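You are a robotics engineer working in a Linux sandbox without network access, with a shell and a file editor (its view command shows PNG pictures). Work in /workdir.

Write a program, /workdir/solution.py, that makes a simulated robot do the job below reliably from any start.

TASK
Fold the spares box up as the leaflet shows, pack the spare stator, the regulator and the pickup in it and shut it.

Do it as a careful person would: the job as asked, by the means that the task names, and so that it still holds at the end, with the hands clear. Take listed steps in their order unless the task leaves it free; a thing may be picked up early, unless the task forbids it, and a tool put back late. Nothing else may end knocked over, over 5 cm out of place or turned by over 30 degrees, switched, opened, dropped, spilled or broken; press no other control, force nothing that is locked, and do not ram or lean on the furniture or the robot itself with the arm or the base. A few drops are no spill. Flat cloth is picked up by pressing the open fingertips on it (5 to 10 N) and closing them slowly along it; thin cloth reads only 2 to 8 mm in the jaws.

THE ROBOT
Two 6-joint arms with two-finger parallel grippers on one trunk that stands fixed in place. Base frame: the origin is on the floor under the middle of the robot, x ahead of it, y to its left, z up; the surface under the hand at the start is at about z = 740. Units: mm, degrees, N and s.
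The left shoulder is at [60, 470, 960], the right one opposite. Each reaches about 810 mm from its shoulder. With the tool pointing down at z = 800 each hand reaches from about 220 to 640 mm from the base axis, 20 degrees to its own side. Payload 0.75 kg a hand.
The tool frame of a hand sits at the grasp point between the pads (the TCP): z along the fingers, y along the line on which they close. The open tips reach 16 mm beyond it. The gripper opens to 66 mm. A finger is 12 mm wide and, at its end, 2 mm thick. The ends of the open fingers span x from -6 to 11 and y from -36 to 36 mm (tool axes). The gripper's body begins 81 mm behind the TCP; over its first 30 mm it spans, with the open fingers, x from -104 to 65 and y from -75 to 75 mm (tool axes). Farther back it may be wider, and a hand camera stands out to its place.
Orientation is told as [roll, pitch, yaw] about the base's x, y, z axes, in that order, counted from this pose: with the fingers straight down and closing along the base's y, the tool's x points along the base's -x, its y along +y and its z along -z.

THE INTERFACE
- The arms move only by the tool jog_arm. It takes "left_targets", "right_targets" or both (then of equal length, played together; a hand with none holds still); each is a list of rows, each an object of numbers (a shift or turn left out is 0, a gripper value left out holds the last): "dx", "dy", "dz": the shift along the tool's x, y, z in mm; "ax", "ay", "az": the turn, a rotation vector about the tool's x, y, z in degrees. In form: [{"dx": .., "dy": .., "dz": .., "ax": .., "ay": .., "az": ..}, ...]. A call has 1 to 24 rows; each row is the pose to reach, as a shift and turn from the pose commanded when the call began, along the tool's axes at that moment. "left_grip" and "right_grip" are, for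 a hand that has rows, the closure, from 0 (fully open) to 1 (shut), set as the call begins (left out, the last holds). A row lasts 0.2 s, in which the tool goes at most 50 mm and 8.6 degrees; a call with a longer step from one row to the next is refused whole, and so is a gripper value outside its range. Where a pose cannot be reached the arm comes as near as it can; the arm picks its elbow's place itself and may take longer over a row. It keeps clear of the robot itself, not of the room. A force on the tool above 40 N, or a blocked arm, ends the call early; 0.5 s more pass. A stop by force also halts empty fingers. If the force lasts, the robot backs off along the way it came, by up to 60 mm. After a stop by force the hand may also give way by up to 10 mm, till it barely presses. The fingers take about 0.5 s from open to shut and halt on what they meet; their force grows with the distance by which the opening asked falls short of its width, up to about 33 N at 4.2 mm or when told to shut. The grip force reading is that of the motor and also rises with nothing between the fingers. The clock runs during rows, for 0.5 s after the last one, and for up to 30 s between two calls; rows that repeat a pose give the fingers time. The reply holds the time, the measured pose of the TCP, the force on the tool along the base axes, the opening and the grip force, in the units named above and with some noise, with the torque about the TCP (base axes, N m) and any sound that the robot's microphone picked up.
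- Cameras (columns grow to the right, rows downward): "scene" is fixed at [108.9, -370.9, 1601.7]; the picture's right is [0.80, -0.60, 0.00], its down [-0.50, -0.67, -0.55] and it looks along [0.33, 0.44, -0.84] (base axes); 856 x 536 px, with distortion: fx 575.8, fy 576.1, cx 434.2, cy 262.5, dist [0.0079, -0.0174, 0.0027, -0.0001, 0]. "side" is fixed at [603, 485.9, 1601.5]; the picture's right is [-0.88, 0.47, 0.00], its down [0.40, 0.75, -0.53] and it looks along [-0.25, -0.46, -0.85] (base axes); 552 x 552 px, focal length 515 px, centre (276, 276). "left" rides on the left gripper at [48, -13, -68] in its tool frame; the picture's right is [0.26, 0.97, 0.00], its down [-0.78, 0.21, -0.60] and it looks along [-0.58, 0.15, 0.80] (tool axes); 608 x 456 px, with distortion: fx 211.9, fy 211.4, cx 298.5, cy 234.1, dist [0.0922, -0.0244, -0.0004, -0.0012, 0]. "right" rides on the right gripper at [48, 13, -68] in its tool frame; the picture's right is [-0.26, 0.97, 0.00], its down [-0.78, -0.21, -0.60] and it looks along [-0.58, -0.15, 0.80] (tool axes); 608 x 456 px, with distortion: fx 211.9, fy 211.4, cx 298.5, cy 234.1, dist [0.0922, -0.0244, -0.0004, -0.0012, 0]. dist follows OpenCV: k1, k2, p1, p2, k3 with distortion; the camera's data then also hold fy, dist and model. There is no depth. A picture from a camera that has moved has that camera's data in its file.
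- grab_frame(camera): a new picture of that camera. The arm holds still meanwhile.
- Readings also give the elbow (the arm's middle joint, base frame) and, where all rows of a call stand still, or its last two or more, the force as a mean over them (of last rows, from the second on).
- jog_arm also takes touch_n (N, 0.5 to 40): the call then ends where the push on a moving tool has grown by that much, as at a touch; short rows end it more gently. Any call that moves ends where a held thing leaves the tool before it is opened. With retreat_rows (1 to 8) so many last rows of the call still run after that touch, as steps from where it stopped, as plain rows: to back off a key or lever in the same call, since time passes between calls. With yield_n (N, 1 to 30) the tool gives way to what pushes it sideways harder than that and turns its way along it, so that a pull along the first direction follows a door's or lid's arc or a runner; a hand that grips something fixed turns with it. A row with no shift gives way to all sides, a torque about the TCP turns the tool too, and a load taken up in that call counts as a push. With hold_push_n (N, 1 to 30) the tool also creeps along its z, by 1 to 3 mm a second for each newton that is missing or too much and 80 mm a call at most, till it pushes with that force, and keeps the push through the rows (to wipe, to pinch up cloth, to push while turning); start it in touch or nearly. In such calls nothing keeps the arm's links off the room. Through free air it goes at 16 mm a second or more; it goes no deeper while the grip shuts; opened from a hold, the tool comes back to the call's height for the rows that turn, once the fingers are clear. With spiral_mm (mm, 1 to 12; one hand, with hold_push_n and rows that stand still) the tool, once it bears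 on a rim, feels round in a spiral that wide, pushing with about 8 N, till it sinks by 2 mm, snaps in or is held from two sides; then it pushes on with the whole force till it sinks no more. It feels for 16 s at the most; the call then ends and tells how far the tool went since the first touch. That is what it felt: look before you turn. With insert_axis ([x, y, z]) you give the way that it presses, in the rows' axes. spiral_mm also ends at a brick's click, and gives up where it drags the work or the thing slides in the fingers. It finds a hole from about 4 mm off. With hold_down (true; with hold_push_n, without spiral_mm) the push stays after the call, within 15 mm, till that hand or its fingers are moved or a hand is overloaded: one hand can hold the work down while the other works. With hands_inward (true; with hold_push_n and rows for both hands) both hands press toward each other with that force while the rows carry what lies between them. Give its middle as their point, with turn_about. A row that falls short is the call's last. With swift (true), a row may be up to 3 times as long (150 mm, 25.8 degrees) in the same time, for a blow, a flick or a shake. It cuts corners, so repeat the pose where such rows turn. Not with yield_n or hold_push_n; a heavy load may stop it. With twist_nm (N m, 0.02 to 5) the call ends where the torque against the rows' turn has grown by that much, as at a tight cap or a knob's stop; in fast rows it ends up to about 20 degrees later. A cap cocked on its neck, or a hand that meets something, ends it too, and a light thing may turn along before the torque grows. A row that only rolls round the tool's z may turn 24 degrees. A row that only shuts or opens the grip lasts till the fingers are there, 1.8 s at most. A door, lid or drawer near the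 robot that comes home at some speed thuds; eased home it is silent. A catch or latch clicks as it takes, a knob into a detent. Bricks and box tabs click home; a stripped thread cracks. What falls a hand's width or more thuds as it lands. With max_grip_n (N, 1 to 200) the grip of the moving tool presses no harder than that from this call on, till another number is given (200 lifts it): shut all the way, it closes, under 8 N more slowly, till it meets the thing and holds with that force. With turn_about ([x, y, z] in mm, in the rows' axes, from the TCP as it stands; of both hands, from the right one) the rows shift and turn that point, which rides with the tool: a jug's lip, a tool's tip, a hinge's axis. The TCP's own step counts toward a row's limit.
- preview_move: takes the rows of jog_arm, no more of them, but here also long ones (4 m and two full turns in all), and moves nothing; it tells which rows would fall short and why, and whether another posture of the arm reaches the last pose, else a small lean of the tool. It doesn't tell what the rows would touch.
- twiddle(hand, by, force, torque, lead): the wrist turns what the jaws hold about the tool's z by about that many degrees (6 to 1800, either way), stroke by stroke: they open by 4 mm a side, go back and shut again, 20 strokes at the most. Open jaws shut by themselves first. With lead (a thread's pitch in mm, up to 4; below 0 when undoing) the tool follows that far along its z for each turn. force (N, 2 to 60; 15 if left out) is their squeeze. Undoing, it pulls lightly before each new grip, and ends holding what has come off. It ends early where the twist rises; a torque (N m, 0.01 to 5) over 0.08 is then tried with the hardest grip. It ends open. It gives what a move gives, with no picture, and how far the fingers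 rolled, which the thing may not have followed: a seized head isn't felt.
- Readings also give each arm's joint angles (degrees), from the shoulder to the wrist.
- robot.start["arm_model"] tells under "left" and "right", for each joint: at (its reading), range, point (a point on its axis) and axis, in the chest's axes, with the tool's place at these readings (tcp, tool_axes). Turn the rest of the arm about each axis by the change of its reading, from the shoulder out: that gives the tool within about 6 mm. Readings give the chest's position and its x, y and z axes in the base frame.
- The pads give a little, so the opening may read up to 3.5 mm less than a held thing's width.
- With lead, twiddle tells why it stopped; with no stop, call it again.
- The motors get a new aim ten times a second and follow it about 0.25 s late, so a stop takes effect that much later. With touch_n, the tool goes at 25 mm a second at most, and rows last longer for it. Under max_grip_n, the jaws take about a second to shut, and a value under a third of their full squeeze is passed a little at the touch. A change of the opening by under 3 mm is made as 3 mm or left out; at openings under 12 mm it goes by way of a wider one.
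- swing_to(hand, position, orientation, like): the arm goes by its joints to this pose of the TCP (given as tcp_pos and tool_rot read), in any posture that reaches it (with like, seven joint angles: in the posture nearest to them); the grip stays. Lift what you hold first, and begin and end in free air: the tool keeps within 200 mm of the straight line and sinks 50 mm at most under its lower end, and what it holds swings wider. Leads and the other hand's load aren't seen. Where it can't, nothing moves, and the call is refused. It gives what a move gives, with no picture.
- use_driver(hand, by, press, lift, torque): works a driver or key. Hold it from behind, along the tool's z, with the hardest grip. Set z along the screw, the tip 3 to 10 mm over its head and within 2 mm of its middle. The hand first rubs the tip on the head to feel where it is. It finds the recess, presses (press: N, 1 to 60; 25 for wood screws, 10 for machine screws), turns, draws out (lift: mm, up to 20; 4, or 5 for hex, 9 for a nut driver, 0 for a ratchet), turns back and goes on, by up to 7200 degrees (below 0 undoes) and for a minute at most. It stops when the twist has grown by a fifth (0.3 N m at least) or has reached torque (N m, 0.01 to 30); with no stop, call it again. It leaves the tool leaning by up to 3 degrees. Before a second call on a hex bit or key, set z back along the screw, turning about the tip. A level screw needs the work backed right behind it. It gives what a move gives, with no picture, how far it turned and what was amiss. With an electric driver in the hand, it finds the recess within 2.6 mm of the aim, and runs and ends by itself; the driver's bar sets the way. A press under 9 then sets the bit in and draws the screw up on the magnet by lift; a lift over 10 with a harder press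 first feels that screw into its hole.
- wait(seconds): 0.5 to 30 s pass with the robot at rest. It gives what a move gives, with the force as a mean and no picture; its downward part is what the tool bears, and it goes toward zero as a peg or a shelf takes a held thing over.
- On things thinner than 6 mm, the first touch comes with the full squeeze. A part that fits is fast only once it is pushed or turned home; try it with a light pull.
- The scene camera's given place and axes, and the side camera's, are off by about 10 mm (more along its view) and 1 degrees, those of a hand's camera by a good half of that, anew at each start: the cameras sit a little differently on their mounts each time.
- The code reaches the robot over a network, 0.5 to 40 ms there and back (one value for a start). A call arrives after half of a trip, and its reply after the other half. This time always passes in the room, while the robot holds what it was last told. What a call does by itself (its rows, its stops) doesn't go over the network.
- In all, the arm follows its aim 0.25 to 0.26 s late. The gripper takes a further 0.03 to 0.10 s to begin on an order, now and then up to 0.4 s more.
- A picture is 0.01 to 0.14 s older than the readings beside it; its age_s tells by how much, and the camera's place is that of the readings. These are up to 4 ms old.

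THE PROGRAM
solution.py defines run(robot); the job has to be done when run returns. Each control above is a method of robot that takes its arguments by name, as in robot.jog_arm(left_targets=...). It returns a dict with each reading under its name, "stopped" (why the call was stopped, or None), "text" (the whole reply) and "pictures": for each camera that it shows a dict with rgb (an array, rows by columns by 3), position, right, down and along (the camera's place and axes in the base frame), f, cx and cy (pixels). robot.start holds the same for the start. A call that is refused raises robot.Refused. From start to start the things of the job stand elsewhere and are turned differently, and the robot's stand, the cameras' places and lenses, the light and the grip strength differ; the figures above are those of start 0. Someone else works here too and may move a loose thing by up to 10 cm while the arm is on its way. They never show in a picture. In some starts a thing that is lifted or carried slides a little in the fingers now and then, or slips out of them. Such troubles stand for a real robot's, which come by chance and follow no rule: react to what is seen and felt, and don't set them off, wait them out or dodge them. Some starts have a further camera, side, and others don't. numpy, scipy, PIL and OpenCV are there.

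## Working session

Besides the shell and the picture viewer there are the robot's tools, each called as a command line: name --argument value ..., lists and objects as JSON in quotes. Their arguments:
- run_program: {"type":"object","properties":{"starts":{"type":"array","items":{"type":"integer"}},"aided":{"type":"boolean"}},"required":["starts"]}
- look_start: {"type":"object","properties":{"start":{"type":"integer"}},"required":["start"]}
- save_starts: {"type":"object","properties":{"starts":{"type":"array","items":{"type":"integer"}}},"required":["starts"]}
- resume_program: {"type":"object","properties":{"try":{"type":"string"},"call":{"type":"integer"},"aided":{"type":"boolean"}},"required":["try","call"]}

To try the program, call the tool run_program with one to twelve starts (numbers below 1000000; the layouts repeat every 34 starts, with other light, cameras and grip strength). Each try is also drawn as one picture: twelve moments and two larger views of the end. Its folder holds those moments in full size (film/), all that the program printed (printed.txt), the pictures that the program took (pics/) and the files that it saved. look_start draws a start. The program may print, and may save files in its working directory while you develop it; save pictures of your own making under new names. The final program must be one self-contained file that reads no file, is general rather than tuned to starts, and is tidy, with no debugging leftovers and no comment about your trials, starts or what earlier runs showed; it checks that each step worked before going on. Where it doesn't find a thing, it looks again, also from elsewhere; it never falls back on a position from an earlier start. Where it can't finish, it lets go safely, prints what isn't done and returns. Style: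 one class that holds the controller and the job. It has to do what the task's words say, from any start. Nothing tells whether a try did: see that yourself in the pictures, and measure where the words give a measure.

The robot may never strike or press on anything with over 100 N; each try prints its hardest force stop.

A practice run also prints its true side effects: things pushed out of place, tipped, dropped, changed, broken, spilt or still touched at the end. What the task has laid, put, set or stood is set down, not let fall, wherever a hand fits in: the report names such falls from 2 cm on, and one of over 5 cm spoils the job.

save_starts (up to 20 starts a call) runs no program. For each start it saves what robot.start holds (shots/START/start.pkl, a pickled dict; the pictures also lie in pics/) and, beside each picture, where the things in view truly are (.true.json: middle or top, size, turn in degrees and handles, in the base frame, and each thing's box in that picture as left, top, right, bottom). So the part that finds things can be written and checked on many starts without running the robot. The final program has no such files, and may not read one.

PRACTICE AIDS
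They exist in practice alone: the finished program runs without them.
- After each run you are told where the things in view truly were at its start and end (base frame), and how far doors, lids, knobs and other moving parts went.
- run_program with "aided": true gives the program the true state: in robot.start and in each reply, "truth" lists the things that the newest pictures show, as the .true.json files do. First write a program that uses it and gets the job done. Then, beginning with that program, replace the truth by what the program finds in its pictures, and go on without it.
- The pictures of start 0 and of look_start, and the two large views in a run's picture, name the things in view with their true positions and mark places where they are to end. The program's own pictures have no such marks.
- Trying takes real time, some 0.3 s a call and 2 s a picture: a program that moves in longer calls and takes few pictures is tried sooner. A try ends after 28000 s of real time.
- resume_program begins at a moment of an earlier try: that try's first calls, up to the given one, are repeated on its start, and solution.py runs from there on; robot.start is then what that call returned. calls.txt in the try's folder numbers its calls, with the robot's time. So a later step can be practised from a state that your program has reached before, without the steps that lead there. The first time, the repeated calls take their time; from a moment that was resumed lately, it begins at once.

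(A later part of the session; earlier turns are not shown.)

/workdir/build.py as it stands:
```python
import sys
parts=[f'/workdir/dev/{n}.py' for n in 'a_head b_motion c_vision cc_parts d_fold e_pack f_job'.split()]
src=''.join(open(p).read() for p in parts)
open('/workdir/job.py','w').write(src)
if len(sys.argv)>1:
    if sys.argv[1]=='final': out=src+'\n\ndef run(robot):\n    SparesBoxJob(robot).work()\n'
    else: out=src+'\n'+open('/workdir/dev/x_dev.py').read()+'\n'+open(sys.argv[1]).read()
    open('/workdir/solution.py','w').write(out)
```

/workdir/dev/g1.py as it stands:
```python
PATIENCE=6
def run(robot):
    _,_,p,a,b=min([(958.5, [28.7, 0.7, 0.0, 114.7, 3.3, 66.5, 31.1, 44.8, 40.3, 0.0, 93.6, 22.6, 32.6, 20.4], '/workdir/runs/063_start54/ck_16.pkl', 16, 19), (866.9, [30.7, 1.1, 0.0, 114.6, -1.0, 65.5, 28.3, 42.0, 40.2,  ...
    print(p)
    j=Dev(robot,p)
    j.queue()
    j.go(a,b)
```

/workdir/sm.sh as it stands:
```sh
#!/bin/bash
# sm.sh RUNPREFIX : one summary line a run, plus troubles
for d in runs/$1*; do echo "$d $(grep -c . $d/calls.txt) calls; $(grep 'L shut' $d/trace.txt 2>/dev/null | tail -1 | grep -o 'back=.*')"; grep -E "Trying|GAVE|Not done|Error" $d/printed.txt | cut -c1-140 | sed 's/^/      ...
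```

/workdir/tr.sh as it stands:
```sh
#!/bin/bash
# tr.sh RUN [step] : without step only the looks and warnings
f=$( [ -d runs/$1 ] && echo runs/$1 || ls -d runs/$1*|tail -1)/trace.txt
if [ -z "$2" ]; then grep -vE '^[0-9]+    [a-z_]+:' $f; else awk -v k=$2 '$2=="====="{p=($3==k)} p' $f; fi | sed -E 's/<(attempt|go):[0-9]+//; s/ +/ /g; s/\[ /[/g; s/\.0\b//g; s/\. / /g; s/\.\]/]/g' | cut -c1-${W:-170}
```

```bash
cd /workdir; ./sm.sh 076 | cut -c1-220 | tail -60; wc -l dev/*.py
```

```text
runs/076_start53 742 calls; back=89/90 lid=92/92
runs/076_start55 736 calls; back=89/88 lid=84/92
runs/076_start56 740 calls; back=89/87 lid=88/92
runs/076_start57 858 calls; back=90/87 lid=90/92
     Trying to move the pickup out of the way: the jaws missed the pickup.
     Trying to move the pickup out of the way: the pickup isn't where it was.
     Trying to turn the ears in: the front ear- doesn't stay in.
runs/076_start58 905 calls; back=89/88 lid=93/92
     Trying to fold the lid's flap and wings: a pose was out of reach.
     Trying to fold the lid's flap and wings: stopped in row 4 (left hand): the force on the tool passed its limit at 40 N (the readings are from
232 ! approach:322<raise_flap:1052 ['left'] {'plat': 0}
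658 ! approach:322<raise_flap:1052 ['left'] {'plat': 0}
660 ! settle:343<raise_flap:1054 ['left'] {'plat': 0}
661 ! let_go:1649<let_go:1786 ['left'] {'plat': 0}
runs/076_start59 802 calls; back=91/87 lid=85/91
runs/076_start60 885 calls; 
     Trying to turn the ears in: stopped in row 1 (right hand): the force on the tool passed its limit at 40 N (the readings are from after the s
     Trying to shut the box: a wing catches on a side.
     Trying to shut the box: a wing catches on a side.
     Trying to shut the box: a wing catches on a side.
     Trying to shut the box: a wing catches on a side.
     GAVE UP 19 enough 885
runs/076_start61 684 calls; back=91/90 lid=86/92
   167 dev/a_head.py
   207 dev/b_motion.py
   323 dev/c_vision.py
   156 dev/cc_parts.py
   379 dev/d_fold.py
    23 dev/e1.py
    16 dev/e10.py
    17 dev/e11.py
    13 dev/e12.py
    20 dev/e13.py
    20 dev/e14.py
    24 dev/e15.py
     5 dev/e16.py
    26 dev/e2.py
    18 dev/e3.py
    16 dev/e4.py
    20 dev/e5.py
    24 dev/e6.py
    19 dev/e7.py
    13 dev/e8.py
    20 dev/e9.py
   239 dev/e_pack.py
    29 dev/exp_cal.py
   224 dev/f_job.py
     3 dev/g0.py
     7 dev/g1.py
   156 dev/x_dev.py
  2184 total
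```

```bash
cd /workdir; cat dev/f_job.py
```

```text
    # ------------------------------------------------------------------ the steps

    def calibrate(self):
        """Finds the blank, and on it the errors of both arms and of the cameras."""
        self.setup_model()
        for hand in sorted(self.HANDS, key=lambda h: -abs(self.read_pose(h)[0][1])):
            self.synchronise(hand)
            self.park(hand)
        far = [self.grab(camera) for camera in (*self.fixed_cameras, *self.HANDS)]
        close = []
        for hand, way in zip(self.HANDS, (1, -1)):
            self.grip(hand, 66)
            for x, y, z, yaw, tilt in ((330, 60, 900, 0, 0), (330, 0, 850, -80, 30), (380, 110, 850, 70, 0)):
                self.travel({hand: (np.array([x, way * y, z]), self.tool(way * yaw, tilt, -90 * way))})
                close.append(self.grab(hand))
            self.calibrate_mount(dict(close[-3], light=np.max([view["light"] for view in close[-3:]], 0)))
            self.park(hand)
        self.state[self.slot["place"]] = self.search_box(far + close[::3], np.arange(-90, 270, 3.0))
        rough = self.fit(far + close[::3], (40, 30, 20, 12, 8, 5, 3))
        result = self.fit(far + close, (30, 20, 12, 8, 5, 3, 2, 1.5), rough["state"])
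        if result["share"] < 0.45:
            raise self.Setback("the pictures of the blank don't agree")
        self.state, self.cov = result["state"], result["cov"]
        self.look(shifted=(2, 2, 1))

    def find_parts(self):
        self.map_table(self.survey())

    def fold_flap(self, name, secure, hinge, outward, length, R, over, rest, twist=0.0, lean=0.0):
        """Once secure has the right hand hold the box down, the left one folds a flap over till it stays upright."""
        out, table = self.turn([0, 0, outward])[:2, 0], 0.0
        for count in range(7):
            if self.angle(name) >= rest:
                return
            if not count or self.angle(name) < 3.5:
                secure()
            self.bear("right", 20, 3 * out)
            if self.angle(name) < 3.5:
                table = self.start_flap("left", hinge, outward, length + 0.8, self.turn([0, 0, twist]) @ R, 9, 45)
                self.look({name: (0, 27)})
            else:
                self.raise_flap("left", hinge, outward, length, R, self.angle(name), table, over, lean)
                self.rise("left", 90)
                self.look(self.loose)
                over, rest = min(over + 4, 172), rest - 2
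        raise self.Setback(f"the {name} doesn't stay up")

    def fold_side(self, mark):
        s = 1 if mark == "+" else -1
        name = "side" + mark
        self.loose = {name: (0, 110), "front ear" + mark: (-60, 10), "back ear" + mark: (-60, 10)}
        x = max(330, self.edge + 70) if s > 0 else max(405, self.edge + 170)
        goal = (x, 45, 0) if s > 0 else (x, 30 - 0.3 * (x - 405), 4)

        def secure():
            self.bring_near(goal, *((30, 7) if s > 0 else (95, 12)))
            self.hold("right", -27 * s, 4, 30)
            self.shift("right", goal)
            self.hold("right", -27 * s, 4, 30)

        R = self.turn([-20, 0, 0]) @ self.tool(90, 7, 90 + 90 * s)
        self.fold_flap(name, secure, (96.5 * s, 25), 90 - 90 * s, 51.2, R, 165, 87, 7 * s)

    def turn_in(self, ear):
        hand, side = "left" if ear.startswith("back") else "right", "side" + ear[-1]
        self.loose = {ear: (-50, 115), side: (60, 100)}
        goal = (max(335, self.edge + 55), 20, -1) if ear[-1] == "+" else (395, 25, 2)
        for _ in range(5):
            if self.angle(ear) > 78:
                return
            self.bring_near(goal, 90, 9)
            self.hold(self.other(hand), 0, -130 if hand == "left" else 150)
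            self.shift(self.other(hand), goal)
            if abs(self.place()[2] - goal[2]) < 11:
                self.bear(self.other(hand), 10)
                self.fold_ear(hand, ear, 175 if hand == "left" else 165)
                self.look(self.loose)
        raise self.Setback(f"the {ear} doesn't stay in")

    def fold_front(self):
        self.loose = {"front": (0, 95), "top": (0, 95), "inner": (0, 100)}
        if self.clicks < 2:
            self.bring_near((max(365, self.edge + 55), 20, 2), 45, 12)
            self.hold("left", 0, 54, 28, narrow=True)
            self.bear("left", 20, (0, -3))
            for _ in range(4):
                if self.angle("front") > 30 or self.panel_point("inner", (0, -183))[2] > 18:
                    break
                self.start_flap("right", (0, -76.6), -90, 106.8, self.tool(0, 7, 90), 8, 60)
                self.look({"front": (0, 50), "top": (0, 30)})
            else:
                raise self.Setback("the front wall stays flat")
            self.raise_front("right")
            self.roll_front("right")
            self.lock_front("right")
        if self.clicks < 2:
            raise self.Setback("the tabs haven't clicked")
        self.loose = {}
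        for crease, angle in (("front", 90), ("top", 80), ("inner", 100), ("side+", 89), ("side-", 89),
                              ("front ear+", 89), ("front ear-", 89)):
            self.state[self.slot[crease]] = angle
            self.loosen(self.slot[crease], 1.5)
        self.look()

    def fold_lid_edge(self, name):
        s = {"wing+": 1, "wing-": -1, "flap": 0}[name]
        self.loose = {name: (0, 110)}
        x = max(395, self.edge + 155) if s < 0 else max(340, self.edge + 55)

        def secure():
            self.tow((x, -78 - 0.6 * max(0, x - 395), 3 * (s < 0)))
            self.hold("right", -20 * s, 174, 37)

        if s:
            R = self.turn([-22, 0, 0]) @ self.tool(90, 7, 90 + 90 * s)
            self.fold_flap(name, secure, (91.8 * s, 205), 90 - 90 * s, 43.2, R, 167, 82, 7 * s)
        else:
            # Left a little open, the flap presses on the inner wall and so keeps the lid shut.
            self.fold_flap(name, secure, (0, 271.1), 90, 42.2, self.tool(0, 16, -90), 136, 60, lean=18)

    def packing_station(self):
        return max(390, self.edge + 105), -80, 2

    def fold_back(self):
        self.loose = {"back": (0, 70), "lid": (0, 70)}
        table = 0.0
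        for _ in range(5):
            if self.angle("back") > 24:
                return
            self.tow(self.packing_station())
            self.hold("right", 0, -2, 21, narrow=True)
            self.bear("right", 16, (0, 2))
            if self.angle("back") + self.angle("lid") < 6:
                table = self.start_flap("left", (0, 127.7), 90, 144.8, self.tool(0, 16, -90), 6, 60)
                self.rise("left", 150)
                self.look({"back": (0, 20), "lid": (0, 40)})
            else:
                self.raise_back("left", table)
                self.park("left")
                self.state[[self.slot["back"], self.slot["lid"]]] = 40, 46
                self.look(self.loose)
        raise self.Setback("the back wall stays flat")

    def is_shut(self):
        return self.angle("back") > 75 and self.angle("back") + self.angle("lid") > 158

    def shut(self):
        self.loose = {"back": (20, 95), "lid": (30, 100)}
        if not self.is_shut():
            self.tow(self.packing_station())
            self.close_lid()
            self.state[[self.slot["back"], self.slot["lid"]]] = 88, 90
        for hand in self.HANDS:
            self.park(hand)
        self.note(self.robot.wait(seconds=20))
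        self.guess_creases([self.grab(camera) for camera in (*self.HANDS, *self.fixed_cameras)], self.loose)
        self.look(self.loose, shifted=(10, 10, 5))
        if not self.is_shut():
            raise self.Setback("the lid isn't down")

    # ------------------------------------------------------------------ the job

    def let_go(self):
        """Sets down what is carried, frees the fingers and takes both hands away."""
        if self.carried:
            part, place, R = self.carried
            if self.reading["right_width"] > self.PARTS[part]["held"][0] - 6:
                self.approach("right", self.grasp_pose(part, place, R, 30))
                self.put(place, R)
            self.carried = None
            self.places.pop(part, None)
        for hand in sorted(self.HANDS, key=lambda h: h in self.holds):
            if self.shut_jaws[hand] and self.reading[hand + "_width"] > 1:
                self.grip(hand, min(self.reading[hand + "_width"] + 16, 66))
            p, R = self.pose(hand)
            if p[2] < self.TABLE + 120:
                self.move({hand: [(p - 60 * R[:, 2] + (0, 0, 6), R)]}, step=12)
            self.rise(hand, 110)
            self.synchronise(hand)
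            self.park(hand)

    def attempt(self, what, step, *arguments):
        """Does a step; after a setback it lets go, looks at things anew and begins the step again."""
        self.loose = {}
        for count in range(5):
            try:
                if count:
                    self.let_go()
                    if step != self.calibrate:
                        self.relocate()
                return step(*arguments)
            except (self.Setback, self.robot.Refused) as trouble:
                print(f"Trying to {what}: {trouble}.")
        raise self.Unfinished(what)

    def steps(self):
        yield "find the blank", self.calibrate
        yield "find the parts", self.find_parts
        for part in sorted(self.PARTS, key=lambda part: self.places[part][1]):
            yield f"move the {part} out of the way", self.set_aside, part
        for mark, which in ("+", "far"), ("-", "near"):
            yield f"raise the {which} side", self.fold_side, mark
        for ear in "back ear-", "back ear+", "front ear+", "front ear-":
            yield "turn the ears in", self.turn_in, ear
        yield "roll the front wall over and lock it", self.fold_front
        for name in "flap", "wing+", "wing-":
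            yield "fold the lid's flap and wings", self.fold_lid_edge, name
        yield "raise the back wall", self.fold_back
        for part in self.PARTS:
            yield f"pack the {part}", self.pack, part
        yield "shut the box", self.shut

    def work(self):
        try:
            for step in self.steps():
                self.attempt(*step)
            print("The box is folded, packed and shut.")
        except self.Unfinished as what:
            for _ in range(3):
                with contextlib.suppress(self.Setback, self.robot.Refused):
                    self.let_go()
                    break
            print(f"Not done: I couldn't {what}, and left the steps after that.")
```

```bash
cd /workdir; cat dev/e_pack.py | sed -n 120,239p
```

```text
    def check_load(self):
        part = self.carried[0]
        if self.reading["right_width"] < self.PARTS[part]["held"][0] - 6:
            raise self.Setback(f"the {part} slipped from the jaws")

    def put(self, spot, R):
        """Sets the part that hangs over a spot down on it, and lifts the hand away."""
        part = self.carried[0]
        self.move({"right": [self.grasp_pose(part, spot, R, 12)]}, free=True)
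        self.check_load()
        self.move({"right": [self.grasp_pose(part, spot, R, 1)] * 2}, step=4, push={"right": (0, 0, -3)})
        self.grip("right", min(self.reading["right_width"] + 12, 66))
        self.carried, self.places[part] = None, np.array(spot, float)
        p, R = self.pose("right")
        self.move({"right": [(p - 35 * R[:, 2], R)]}, step=12)
        self.rise("right", 80)

    def in_the_way(self, part):
        x, y, _ = self.places[part]
        upright = np.array([x, y, self.TABLE + 100]), self.tool(0)
        return y + self.PARTS[part]["radius"] > -192 or self.inverse("right", upright)[1] < 3

    def set_aside(self, part):
        """Moves a part to a free spot at the right, where the folding has no need of the table."""
        if part not in self.places:
            self.survey()
        if not self.in_the_way(part):
            return
        R = self.pick(part)
        place = self.places[part]
        others = np.array([spot[:2] for other, spot in self.places.items() if other != part] + [(0, 0)])
        room = np.linalg.norm(self.vacant[:, None] - others, axis=2).min(1)
        cost = np.linalg.norm(self.vacant - place[:2], axis=1) + 2 * np.abs(self.vacant[:, 1] + 265)
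        spot = self.vacant[np.argmin(cost + 30 * np.maximum(0, 108 - room))]
        turn = self.bearing(spot) - self.bearing(place)
        spot, axes = np.r_[spot, place[2] + turn], self.turn([0, 0, turn]) @ R
        self.move({"right": [self.grasp_pose(part, place, R, 38), self.grasp_pose(part, spot, axes, 38)]},
                  step=14, free=True)
        self.put(spot, axes)

    def lies_inside(self, part):
        """Whether a part lies on the box's floor, clear of where the lid's wings and flap come down."""
        u, v, yaw = self.in_box(part)
        return np.all(np.abs(self.outline(part, yaw) + (u, v - 3)) < (85, 60))

    def pack(self, part):
        """Lays a part into its corner of the box, and looks how it lies."""
        def over(u, v):
            return np.r_[self.place()[:2] + self.force((u, v, 0))[:2], place[2] + turn]

        facts = self.PARTS[part]
        self.tow(self.packing_station())
        for _ in range(3):
            grasp = self.pick(part)
            place = self.places[part]
            turns = facts["yaw"] + self.place()[2] - self.yaw_of(grasp) + np.array([0, 0 if facts["offset"] else 180])
            turn = min((turns + 180) % 360 - 180, key=abs)
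            R = self.turn([0, 0, turn]) @ grasp
            height = 44 if self.in_box(part)[1] < -140 else 70
            self.move({"right": [self.grasp_pose(part, place, grasp, height)]}, step=12, free=True)
            self.check_load()
            self.travel({"right": self.grasp_pose(part, over(facts["goal"][0], -142), R, height)})
            self.look(cameras=("right", "scene"))
            self.check_load()
            ahead, goal = over(facts["goal"][0], -135), over(*facts["goal"])
            path = (ahead, 68), (goal, 64), (goal, 34)
            self.move({"right": [self.grasp_pose(part, spot, R, above) for spot, above in path]}, step=15, free=True)
            self.settle("right", within=2)
            self.put(goal, R)
            self.inspect(part, R)
            if self.lies_inside(part):
                self.packed.add(part)
                return
        raise self.Setback(f"the {part} doesn't lie right")

    def close_lid(self):
        """The left hand stands the back wall up and tips the lid down, while the right one tucks its flap in."""
        wall = self.flap_frame((0, 76.8), 90)[0]
        back = self.angle("back")

        def front(v, z):
            return self.at((0, v, z), self.tool(0, 52, 90))

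        def astride(back, tilt=52.0, roll=0.0, away=0.0):
            R = self.turn([0, 0, -min(18, roll / 2)]) @ self.tool(-roll, tilt, -90)
            return self.at(wall(39, -3, back) + (0, away + roll / 15, 0), R, 33)

        self.grip("right", 0)
        self.approach("right", front(-115, 32))
        self.grip("left", 66)
        self.approach("left", astride(back, roll=90, away=70))
        self.look(cameras=self.HANDS)
        self.move({"right": [front(-86, 32)]}, free=True)
        self.settle("right")
        self.move({"right": [front(-79, 32)] * 2}, push={"right": self.force((0, 1.5, 0))})
        self.move({"left": [astride(back, roll=90, away=12)]}, free=True)
        angles = np.linspace(back, 88, 12)
        pushes = [self.force((0, -np.interp(a, (back, 88), (0, 3.5)), 0)) for a in angles]
        self.move({"left": [astride(a, roll=90) for a in angles]}, step=50,
                  push={"left": np.array(pushes)})
        self.move({"left": [astride(88, 52, roll) for roll in range(85, -1, -5)]}, step=50,
                  push={"left": self.force((0, -3, 0))})
        for tilt in (46, 40, 35):
            self.move({"left": [astride(88, tilt)]}, step=50, push={"left": self.force((0, -3, -0.5))})
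            if self.miss("left")[2] < -9:
                raise self.Setback("a wing catches on a side")
        before = self.tip("left", 33)
        self.move({"right": [front(-98, 35), front(-104, 93)]}, free=True)
        self.state[self.slot["place"][:2]] += self.force((0, (self.tip("left", 33) - before)[1], 0))[:2]
        self.move({"right": [front(-56, 93)]}, step=5, push={"right": self.force((0, 2, 0))})
        self.move({"left": [astride(88, 24)], "right": [front(-58, 64)]}, step=2,
                  push={"left": self.force((0, -2, -1)), "right": self.force((0, 2.5, 0))})
        if self.miss("left")[2] < -7:
            raise self.Setback("the flap doesn't go in")
        self.move({"right": [front(-100, 70)]})
        for tilt, down in ((18, 1), (13, 2), (10, 5), (9, 8), (12, 2), (20, 0)):
            self.move({"left": [astride(88, tilt)] * 2}, step=50, push={"left": self.force((0, -2, -down))})
        self.move({"left": [astride(88, 20, away=12)]}, step=2)
        self.move({"left": [astride(88, 30, away=80)]})
```

```bash
cd /workdir; W=170 ./tr.sh 076_start60 14 | head -50; echo; W=170 ./tr.sh 076_start60 19 | head -70
```

```text
543 ===== 14 fold the lid's flap and wings ('wing-',) 754 58:48
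550 L tow:1147<secure:1583 2 197 0.6 [340.6 -77.3 0.4] [343, -80] 0 
551 tow:1148<secure:1583 r tip [-0.1 -73.3 35.6] miss [0 0.3 -1.6] F [0 0 1] w 36
553 tow:1153<secure:1583 r tip [-5.6 -69.3 34.6] miss [5.5 -3.7 -0.6] F [-6 -3 5] w 8.5
561 L tow:1157<secure:1583 4 483 0.68 [396.2 -76.1 3.3] [398, -78] 3 
566 L hold:957<secure:1584 2 295 0.72 [395.1 -76.2 3 ] [398, -78] 3 
567 touch_down:928<hold:958 r tip [20.6 174.3 18 ] miss [-0.6 -0.3 -1.3] F [-2 -2 0] w 66.1
568 touch_down:931<hold:958 r tip [19.1 173 6.2] miss [0.9 0.9 2.5] F [-5 -6 7] w 66.1
569 touch_down:931<hold:958 r tip [19.5 174.4 5.9] miss [0.5 -0.5 -1.1] F [-4 -5 8] w 66.1
570 bear:941<hold:959 r tip [19.4 174.7 5.6] miss [0.1 -0.4 0.2] F [-2 -3 18] w 66.1
571 bear:941<fold_flap:1509 r tip [19.1 174.9 5.8] miss [0.4 -0.3 -0.2] F [6 2 31] w 65.3
572 bear:944<fold_flap:1509 r tip [19.1 174.9 5.9] miss [0.4 -0.4 -0.4] F [0 -4 22] w 65.3
577 L start_flap:1011<fold_flap:1511 2 105 0.87 [395.8 -75.7 2.9] [399, -75] 3 
578 touch_down:928<start_flap:1012 l tip [-107.2 202.1 16.1] miss [-0.9 0.4 0.3] F [-2 1 2] w 66.1
579 touch_down:931<start_flap:1012 l tip [-109.3 204.3 7.9] miss [1.2 -1.9 0.5] F [-3 7 10] w 66.1
580 start_flap:1017<fold_flap:1511 l tip [-101.9 203.6 8.4] miss [-1.2 -1.1 -0.4] F [-14 4 9] w 66.1
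581 start_flap:1021<fold_flap:1511 l tip [-101.7 204 8.2] miss [-1.4 -1.6 -0.2] F [-15 3 7] w 66.1
582 start_flap:1024<fold_flap:1511 l tip [-88.1 204.8 38.2] miss [-3.5 -2.4 0.9] F [-10 1 1] w 66.1
583 start_flap:1026<fold_flap:1511 l tip [-107.6 203.2 53.6] miss [-0.5 -0.8 0.2] F [3 -2 -2] w 66.1
587 L fold_flap:1512<fold_lid_edge:1588 4 470 0.64 [398.1 -73.9 3 ] [400, -76] 3 wing-=17/18
588 bear:941<fold_flap:1509 r tip [16.8 172.2 6 ] miss [0.3 -0 -0.1] F [-0 1 26] w 65.2
588 ! approach:322<raise_flap:1052 ['left'] {'plat': 7}
590 ! raise_flap:1055<fold_flap:1514 ['left'] {'plat': 9}
591 raise_flap:1055<fold_flap:1514 l tip [-99.9 202.1 8.7] miss [0.5 -0.3 0.4] F [-9 3 5] w 66.1
592 raise_flap:1057<fold_flap:1514 l tip [-64.4 200.5 36.9] miss [-3 -0.4 -1.1] F [-6 2 3] w 66.1
593 raise_flap:1059<fold_flap:1514 l tip [-49.5 204.6 14.9] miss [0.5 0.8 1.4] F [-1 -1 5] w 23.6
594 raise_flap:1068<fold_flap:1514 l tip [-81.4 205.6 32.7] miss [1.9 -0.1 1.8] F [1 -2 -2] w 23.8
595 raise_flap:1070<fold_flap:1514 l tip [-87.8 204.4 68.3] miss [1.3 1 1.2] F [1 -1 -3] w 23.6
600 L fold_flap:1516<fold_lid_edge:1588 4 481 0.65 [397.8 -73.9 2.7] [400, -76] 3 wing-=87/86

729 ===== 19 shut the box () 998.6 01:50
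741 L close_lid:1444<shut:1623 2 91 0.48 [391.2 -81.6 2.2] [394, -83] 2 
742 close_lid:1445<shut:1623 r tip [-0.4 -85.6 30.4] miss [0.2 -0.5 1.5] F [-3 -2 3] w 0
747 close_lid:1447<shut:1623 r tip [-0.4 -75 32.1] miss [0.2 -4 -0.1] F [-3 -3 2] w 0
748 close_lid:1448<shut:1623 l tip [-34 137.1 23.1] miss [2.8 0.8 -0.5] F [-2 2 1] w 65.9
749 close_lid:1451<shut:1623 l tip [-29.6 96.7 39.8] miss [-1.7 0.7 0.5] F [-4 9 3] w 65.5
751 close_lid:1453<shut:1623 l tip [1.8 60.9 71.5] miss [-1.8 0.1 -5.2] F [1 6 0] w 65.3
752 close_lid:1456<shut:1623 l tip [8.8 62.9 71 ] miss [-8.8 -4.7 -6.9] F [-4 13 6] w 65.2
753 close_lid:1456<shut:1623 l tip [16.4 61.8 73 ] miss [-16.4 -6 -11.4] F [-6 18 12] w 65.3
>> Trying to shut the box: a wing catches on a side.
753 LETGO None
754 let_go:1649<let_go:1786 l tip [18.6 101.7 126.6] miss [-3.2 -0.4 -2.4] F [4 -3 -1] w 65.9
757 let_go:1649<let_go:1786 r tip [2.8 -123.2 74.2] miss [-0.3 -0.3 0.4] F [2 1 -1] w 0
764 L search:897<relocate:920 4 455 0.72 [432.2 -77.5 0.1] [434, -80] 0 back=51/51 lid=50/50
764 L search:897<relocate:920 4 458 0.73 [432.3 -77.4 0.1] [434, -80] 0 back=51/51 lid=50/50
769 L tow:1147<shut:1622 2 196 0.55 [432.7 -77 0.1] [434, -80] 0 
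770 tow:1148<shut:1622 r tip [-0.3 -72.4 32 ] miss [0.2 -0.6 2 ] F [0 1 1] w 36
772 tow:1153<shut:1622 r tip [0.7 -74.5 31.6] miss [-0.8 1.5 2.4] F [4 3 -5] w 8.5
778 L tow:1157<shut:1622 4 254 0.51 [391 -76.3 2 ] [393, -83] 2 
787 L close_lid:1444<shut:1623 2 92 0.52 [390.2 -81.2 2.7] [393, -83] 2 
788 close_lid:1445<shut:1623 r tip [-0.4 -83.5 34.4] miss [0.2 -2.6 -2.5] F [-2 -1 1] w 0
792 close_lid:1447<shut:1623 r tip [-0.3 -76.2 32.8] miss [0.2 -2.9 -0.9] F [-3 -2 1] w 0
793 close_lid:1448<shut:1623 l tip [-32.5 131.4 28.2] miss [1.2 0.3 1.8] F [-2 2 2] w 65.9
794 close_lid:1451<shut:1623 l tip [-30 95.7 40 ] miss [-1.3 1.7 0.3] F [-3 7 3] w 65.5
796 close_lid:1453<shut:1623 l tip [-0.2 59.1 71.8] miss [0.2 1.8 -5.5] F [1 4 -2] w 65.3
797 close_lid:1456<shut:1623 l tip [6 59.2 73.7] miss [-6.1 -1 -9.6] F [-4 13 6] w 65.5
>> Trying to shut the box: a wing catches on a side.
797 LETGO None
798 let_go:1649<let_go:1786 l tip [6.9 102.4 122.2] miss [-1.1 0.9 -1.7] F [3 -3 -2] w 65.9
801 let_go:1649<let_go:1786 r tip [2.5 -126.6 73.7] miss [-0.2 1.9 0.9] F [3 2 -3] w 0
808 L search:897<relocate:920 4 463 0.74 [422.1 -77.9 0.5] [424, -81] 0 back=52/51 lid=49/50
808 L search:897<relocate:920 4 469 0.75 [422.1 -78 0.5] [424, -81] 0 back=52/51 lid=50/50
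813 L tow:1147<shut:1622 2 194 0.53 [422.4 -77.6 0.5] [424, -81] 0 
814 tow:1148<shut:1622 r tip [-1 -72.2 34 ] miss [0.9 -0.8 0.1] F [0 1 1] w 36
816 tow:1153<shut:1622 r tip [4.3 -74.6 32.8] miss [-4.4 1.6 1.2] F [5 3 -1] w 8.5
823 L tow:1157<shut:1622 4 190 0.39 [391.2 -74.7 2.2] [393, -82] 2 
832 L close_lid:1444<shut:1623 2 90 0.51 [389.9 -79.8 2.8] [393, -82] 2 
833 close_lid:1445<shut:1623 r tip [-1.2 -85.6 31.6] miss [1 -0.5 0.3] F [-2 -2 2] w 0
835 close_lid:1447<shut:1623 r tip [-0.6 -77.6 31.5] miss [0.4 -1.4 0.4] F [-4 -2 2] w 0
836 close_lid:1448<shut:1623 l tip [-32.2 130.7 30 ] miss [0.9 1 0.1] F [-3 2 0] w 65.9
837 close_lid:1451<shut:1623 l tip [-34 96.5 40.6] miss [2.7 0.8 -0.3] F [-2 6 1] w 65.7
839 close_lid:1453<shut:1623 l tip [-3.4 59.4 70.5] miss [3.4 1.6 -4.2] F [1 5 -2] w 65.3
840 close_lid:1456<shut:1623 l tip [2.9 60.3 72 ] miss [-3 -2 -7.9] F [-3 12 7] w 65.5
841 close_lid:1456<shut:1623 l tip [9.5 58.4 74.1] miss [-9.6 -2.5 -12.6] F [-5 16 13] w 65.3
>> Trying to shut the box: a wing catches on a side.
841 LETGO None
842 let_go:1649<let_go:1786 l tip [8.6 97.8 127.2] miss [0.3 0.3 -2.1] F [3 -3 -2] w 65.9
845 let_go:1649<let_go:1786 r tip [2.8 -127.4 72.3] miss [-0.9 0.9 1 ] F [2 1 -3] w 0
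852 L search:897<relocate:920 4 462 0.73 [425.6 -77.7 1.3] [427, -81] 1 back=52/51 lid=50/50
852 L search:897<relocate:920 4 463 0.73 [425.6 -77.7 1.3] [427, -81] 1 back=52/51 lid=49/50
857 L tow:1147<shut:1622 2 195 0.52 [425.8 -77.4 1.2] [427, -81] 1 
858 tow:1148<shut:1622 r tip [-0.8 -72.1 33.7] miss [0.7 -0.9 0.4] F [1 1 0] w 36
860 tow:1153<shut:1622 r tip [-0.1 -75 33.4] miss [-0 2 0.6] F [4 3 -4] w 8.5
866 L tow:1157<shut:1622 4 201 0.42 [391.2 -76.8 1.8] [392, -84] 1 
875 L close_lid:1444<shut:1623 2 91 0.5 [389.8 -82.1 2.3] [392, -84] 1 
876 close_lid:1445<shut:1623 r tip [-0.6 -83.9 32.8] miss [0.4 -2.2 -0.8] F [-3 -1 1] w 0
879 close_lid:1447<shut:1623 r tip [-1.4 -77.2 32.6] miss [1.3 -1.9 -0.7] F [-3 -3 3] w 0
880 close_lid:1448<shut:1623 l tip [-31.5 131.3 29.1] miss [0.2 0.3 1 ] F [-1 2 2] w 65.9
881 close_lid:1451<shut:1623 l tip [-31.2 97.1 40.4] miss [-0.1 0.3 -0.1] F [-2 6 3] w 65.5
883 close_lid:1453<shut:1623 l tip [-0.3 60.4 68.7] miss [0.3 0.5 -2.4] F [1 5 -0] w 65.3
884 close_lid:1456<shut:1623 l tip [5.8 61.1 70.7] miss [-5.8 -2.8 -6.6] F [-3 12 7] w 65.5
885 close_lid:1456<shut:1623 l tip [11.2 60.4 72.8] miss [-11.3 -4.5 -11.3] F [-6 18 13] w 65.3
>> Trying to shut the box: a wing catches on a side.
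885 LETGO None
>> GAVE UP 19 enough 885
```

```bash
cd /workdir; ls runs/076_start60 runs/076_start60/film; cat peek.py; cat rm.sh; cat dev/x_dev.py
```

```text
runs/076_start60:
calls.txt
ck_0.pkl
ck_1.pkl
ck_10.pkl
ck_11.pkl
ck_12.pkl
ck_13.pkl
ck_14.pkl
ck_15.pkl
ck_16.pkl
ck_17.pkl
ck_18.pkl
ck_19.pkl
ck_2.pkl
ck_3.pkl
ck_4.pkl
ck_5.pkl
ck_6.pkl
ck_7.pkl
ck_8.pkl
ck_9.pkl
film
film.png
log.pkl
pics
printed.txt
solution.py
trace.txt

runs/076_start60/film:
00_0s.png
01_105s.png
02_224s.png
03_442s.png
04_566s.png
05_679s.png
06_783s.png
07_870s.png
08_928s.png
09_1065s.png
10_1139s.png
11_1238s.png
import cv2,numpy as np
def run(robot):
    T={}; ims=[]
    for c in ('left','right','scene'):
        r=robot.grab_frame(camera=c)
        for t in r['truth']:
            if 'now' in t: T[t['name'].replace('spares box ','')]=t['now']
        if c!='scene': ims.append(r['pictures'][c]['rgb'][:,:,::-1])
    cv2.imwrite('peek.png',np.hstack(ims))
    print({k:v for k,v in T.items() if 'back' not in k and 'lid' not in k})
#!/bin/bash
# rm.sh "RUN:first:last ..." [globals] [extra] : one resume program for several moments
python3 - "$1" "${2:-}" "${3:-pass}" <<'P'
import sys,pickle
L=[]
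for w in sys.argv[1].split():
    r,a,b=w.split(':'); p=f'/workdir/runs/{r}/ck_{a}.pkl'; d=pickle.load(open(p,'rb'))
    L.append((d['job']['reading']['time_s'],d['job']['reading']['left_joint angles']+d['job']['reading']['right_joint angles'],p,int(a),int(b))); print(r,d['n'])
open('dev/g1.py','w').write(f'''{sys.argv[2]}
def run(robot):
    _,_,p,a,b=min({L!r},key=lambda e:abs(e[0]-robot.start['time_s'])+np.abs(np.array(e[1])-(list(robot.start['left_joint angles'])+list(robot.start['right_joint angles']))).sum())
    print(p)
    j=Dev(robot,p)
    {sys.argv[3]}
    j.go(a,b)
''')
P
python3 build.py dev/g1.py
import pickle, os, time, sys, builtins
FILM=(); CAMS=('scene',); PATIENCE=4
def print(*a,**k):
    builtins.print(*a,**k)
    if 'file' not in k: builtins.print('>>',*a,file=open('trace.txt','a'))
np.set_printoptions(precision=1,suppress=True,linewidth=220)
class Spy:
    def __init__(s,robot): s.r=robot; s.start=robot.start; s.Refused=robot.Refused; s.n=0; s.log=[]; s.truth={}; s.job=None
    def __getattr__(s,name):
        f=getattr(s.r,name)
        def g(**kw):
            r=f(**kw); s.n+=1
            for t in r.get('truth') or []: s.truth[t['name'].replace('spares box ','')]=dict(t,call=s.n)
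            s.log.append((s.n,name,kw,{k:v for k,v in r.items() if k not in('pictures','truth','text')},dict(s.job.command) if s.job else None))
            if r.get('stopped') or 'short' in r['text'] or 'sound' in r['text'] or 'heard' in r['text']:
                s.job.log('   #',[l[:170] for l in r['text'].split('\n') if not l.startswith(('left_','right_','time','left joints','right joints','chest'))])
            return r
        return g
TN={'side-':'left side','side+':'right side','front ear-':'left front ear','front ear+':'right front ear','back ear-':'left back ear','back ear+':'right back ear','front':'front wall','top':'wall top','inner':'inner wall','back':'back wall','lid':'lid','wing-':'left lid wing','wing+':'right lid wing','flap':'lid flap'}
class Dev(SparesBoxJob):
    def __init__(s,robot,ck=None):
        spy=Spy(robot)
        if ck:
            d=pickle.load(open(ck,'rb'))
            if isinstance(d,tuple): d={'job':d[2],'n':d[0][-1][0],'truth':d[1][-1][4]}
            s.__dict__.update(d["job"]); s.failures=0; s.robot=spy; spy.n=d['n']; spy.truth=d['truth']; s.note({k:v for k,v in robot.start.items() if k!='pictures'})
        else: super().__init__(spy)
        spy.job=s; s.views=[]
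    def ck(s,name):
        pickle.dump({'job':{k:v for k,v in s.__dict__.items() if k not in('robot','views')},'n':s.robot.n,'truth':s.robot.truth},open(f'ck_{name}.pkl','wb'))
    def grab(s,cam):
        v=super().grab(cam)
        w={k:x for k,x in v.items() if k not in('colour','light','warm','kind')}; w['rgb']=cv2.imencode('.png',w['rgb'])[1]
        s.views.append((s.robot.n,w,s.state.copy(),s.cov.copy(),{k:dict(x) for k,x in s.robot.truth.items()},{h:s.reading[h+'_width'] for h in s.HANDS}))
        return v
    def dump(s): pickle.dump((s.robot.log,s.views,{k:v for k,v in s.__dict__.items() if k not in('robot','views')}),open('log.pkl','wb'))
    def T(s,*cams,tag=''):
        for c in cams or ('scene',): s.grab(c)
        t=s.robot.truth; b=t.get('spares box',{})
        print('T',s.robot.n,tag,'box',b.get('centre'),b.get('yaw'),b.get('tilt'),' '.join(f"{k}={t[v]['now']:.0f}{'' if t[v]['call']>s.robot.n-len(cams or [1]) else '?'}" for k,v in TN.items() if v in t and abs(t[v]['now'])>.5 and s.changed(k,t[v]['now'])))
    def changed(s,k,a):
        d=s.__dict__.setdefault('shown',{}); c=abs(d.get(k,0)-a)>1.5
        if c: d[k]=a
        return c
    def H(s,h,tag='',side=0):
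        print('H',s.robot.n,tag,h,'tip',s.tip(h,side),'miss',s.level_frame()[1].T@s.miss(h),'F',s.level_frame()[1].T@s.reading[h+'_contact_force'],'w',s.reading[h+'_width'])
    def log(s,*a):
        with open('trace.txt','a') as f: print(s.robot.n,*a,file=f)
    def where(s):
        f=sys._getframe(2); o=[]
        while f and len(o)<2:
            if f.f_code.co_name not in('move','drive','grip','send','travel','look','measure','<lambda>'): o.append(f'{f.f_code.co_name}:{f.f_lineno}')
            f=f.f_back
        return '<'.join(o)
    def tru(s,ks):
        t=s.robot.truth; return ' '.join(f"{k}={s.angle(k):.0f}/{t[TN[k]]['now']:.0f}" if TN[k] in t else f"{k}={s.angle(k):.0f}" for k in ks)
    def fit(s,*a,**k):
        r=super().fit(*a,**k); s.last=(int(r['count']),round(r['share'],2)); return r
    def measure(s,views,creases,shifted):
        ok=super().measure(views,creases,shifted); b=s.robot.truth.get('spares box',{})
        s.log('L',s.where(),'' if ok else 'FAILED',len(views),*s.last,s.place(),b.get('centre',[0,0])[:2],b.get('yaw'),s.tru(creases))
        return ok
    def move(s,paths,*a,**k):
        super().move(paths,*a,**k); w=s.where()
        if w.split(':')[0] in('rise','approach'): return
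        A=s.level_frame()[1].T
        for h in paths: s.log('  ',w,h[0],'tip',s.tip(h),'miss',A@s.miss(h),'F',(A@s.reading[h+'_contact_force']).round(),'w',s.reading[h+'_width'])
        if w.split(':')[0] in FILM:
            for c in CAMS: s.grab(c)
            t=s.robot.truth; b=t.get('spares box',{})
            s.log('     T',b.get('centre'),b.get('yaw'),b.get('tilt'),' '.join(f"{k}={t[v]['now']:.0f}" for k,v in TN.items() if v in t and s.changed(k,t[v]['now'])))
    def part_truth(s,k,m):
        c=s.robot.truth.get({'stator':'spare stator'}.get(k,k))
        if not c: return f'{k} {m[0]:.2f} {np.array(m[1:])}'
        p=max(s.PARTS[k]['period'],2)
        return f"{k} {m[0]:.2f} {np.array(m[1:3]).round()} err {m[1]-c['centre'][0]:.0f},{m[2]-c['centre'][1]:.0f},{(m[3]-c['yaw']+p/2)%p-p/2:.0f} tilt {c['tilt']}"
    def assign(s,matches):
        r=super().assign(matches); s.log('S',' | '.join(s.part_truth(k,m) for k,m in r.items())); return r
    def match_part(s,view,part,spot,reach):
        m=super().match_part(view,part,spot,reach)
        if reach==40: s.log('P',s.part_truth(part,m))
        return m
    def map_table(s,v):
        super().map_table(v); s.log('edge',s.edge,'vacant',len(s.vacant),s.vacant.min(0),s.vacant.max(0))
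    def calibrate_mount(s,v):
        r=super().calibrate_mount(v); s.log('mount',r,s.state[s.slot[v['camera']][6:]]); return r
    def let_go(s):
        s.log('LETGO',sys.exc_info()[1]); s.failures=s.__dict__.get('failures',0)+1
        if s.failures>PATIENCE: raise SystemError('enough')
        super().let_go()
    def go(s,first=0,last=99):
        try:
            for k,step in enumerate(s.steps()):
                if first<=k<=last:
                    s.ck(str(k)); s.log('=====',k,step[0],step[2:],s.reading['time_s'],time.strftime('%M:%S')); s.attempt(*step)
            s.ck('end'); print('DONE',s.robot.n)
        except (s.Unfinished,SystemError) as e: print('GAVE UP',k,e,s.robot.n)
        finally: s.dump()

    def shape(s,h,q):
        p,R,_,pts=s.forward(h,q); w=s.reading[h+'_width']/2
        B=[((-37,-75,-100),(15,75,-73)),((45,-25,-110),(65,25,-72)),((-104,-30,-140),(-60,30,-93)),((-60,-35,-165),(50,35,-100)),((-28,-30,-225),(28,30,-165))]
        for g in (1,-1):
            for (x0,x1,y0,y1,z0,z1) in ((-6,10,0,7,2,16),(-15,16,0,15,-18,2),(-25,20,2,26,-45,-18),(-30,20,4,36,-73,-45)):
                a,b=sorted((g*(w+y0),g*(w+y1))); B.append(((x0,a,z0),(x1,b,z1)))
        B=np.array(B,float); t=np.stack(np.meshgrid(*[np.linspace(0,1,4)]*3),-1).reshape(-1,3)
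        P=(B[:,0,None]+t*(B[:,1]-B[:,0])[:,None]).reshape(-1,3)@R.T+p
        return p,R,B,P,pts
    def clear(s,courses):
        out={}
        n=len(next(iter(courses.values())))
        for k in sorted({*range(0,n,2),n-1}):
            S={h:s.shape(h,(courses[h][k] if h in courses else s.joints(h))+s.offsets(h)) for h in s.HANDS}
            for h in s.HANDS:
                p,R,B,P,pts=S[h]; L=(S[s.other(h)][3]-p)@R
                d=np.maximum(B[:,0,None]-L,L-B[:,1,None]); d=np.where(d.max(2)>0,np.linalg.norm(np.maximum(d,0),axis=2),d.max(2))
                out['hands']=min(out.get('hands',999),d.min())
                if h in courses:
                    out['plat']=min(out.get('plat',999),np.maximum(P[:,0]-179,P[:,2]-848).min())
                    body=P[:320]; out['table']=min(out.get('table',999),body[:,2].min()-740-10)
                    for nme,(fp,fR) in s.panel_frames().items():
                        F=s.faces[nme]; out['card']=min(out.get('card',999),(((body-fp)@fR)@F[:,:3].T-F[:,3]).max(1).min())
                    out['joint']=min(out.get('joint',999),3*np.min(np.minimum(courses[h][k]-s.links[h]['limits'][:,0],s.links[h]['limits'][:,1]-courses[h][k])))
        return {k:round(v) for k,v in out.items() if v<10}
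    def drive(s,courses,*a,**k):
        c={k:v for k,v in s.clear(courses).items() if k!='card' or s.__dict__.get('cardwarn')}
        if c: s.log('   !',s.where(),list(courses),c)
        return super().drive(courses,*a,**k)
    def queue(s):
        L=open('/workdir/queue.txt').read().split('\n'); open('/workdir/queue.txt','w').write('\n'.join(L[1:])); print('CASE',L[0]); exec(L[0],{'j':s,'np':np,'G':globals()})
    def before(s,name,f,times=1):
        g=getattr(Dev,name); n=[times]
        def w(self,*a,**k):
            n[0]-=1
            if n[0]>=0: f()
            return g(self,*a,**k)
        setattr(Dev,name,w)
    def off(s,u,v,yaw=0): s.state[s.slot['place']]+=s.force((u,v,0))+(0,0,yaw)
    def fail(s): raise s.Setback('test')
    def drops(s,**where):
        g=Dev.put
        def put(self,spot,R):
            part=self.carried[0]
            if part in where:
                u,v,h=where.pop(part); P=lambda u,v,h:self.grasp_pose(part,self.place()[:2]+self.force((u,v,0))[:2],R,h)
                self.move({'right':[self.grasp_pose(part,spot,R,66),P(u,v,66),P(u,v,h)]},step=15); self.grip('right',66); self.note(self.robot.wait(seconds=1)); self.grip('right',0); self.fail()
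            g(self,spot,R)
        Dev.put=put
    def fail_in(s,name,count):
        g=Dev.move; n=[count]
        def move(self,*a,**k):
            SparesBoxJob.move(self,*a,**k) if sys._getframe(1).f_code.co_name in('rise','approach') else g(self,*a,**k)
            if sys._getframe(1).f_code.co_name==name:
                n[0]-=1
                if n[0]==0: self.fail()
        Dev.move=move
```

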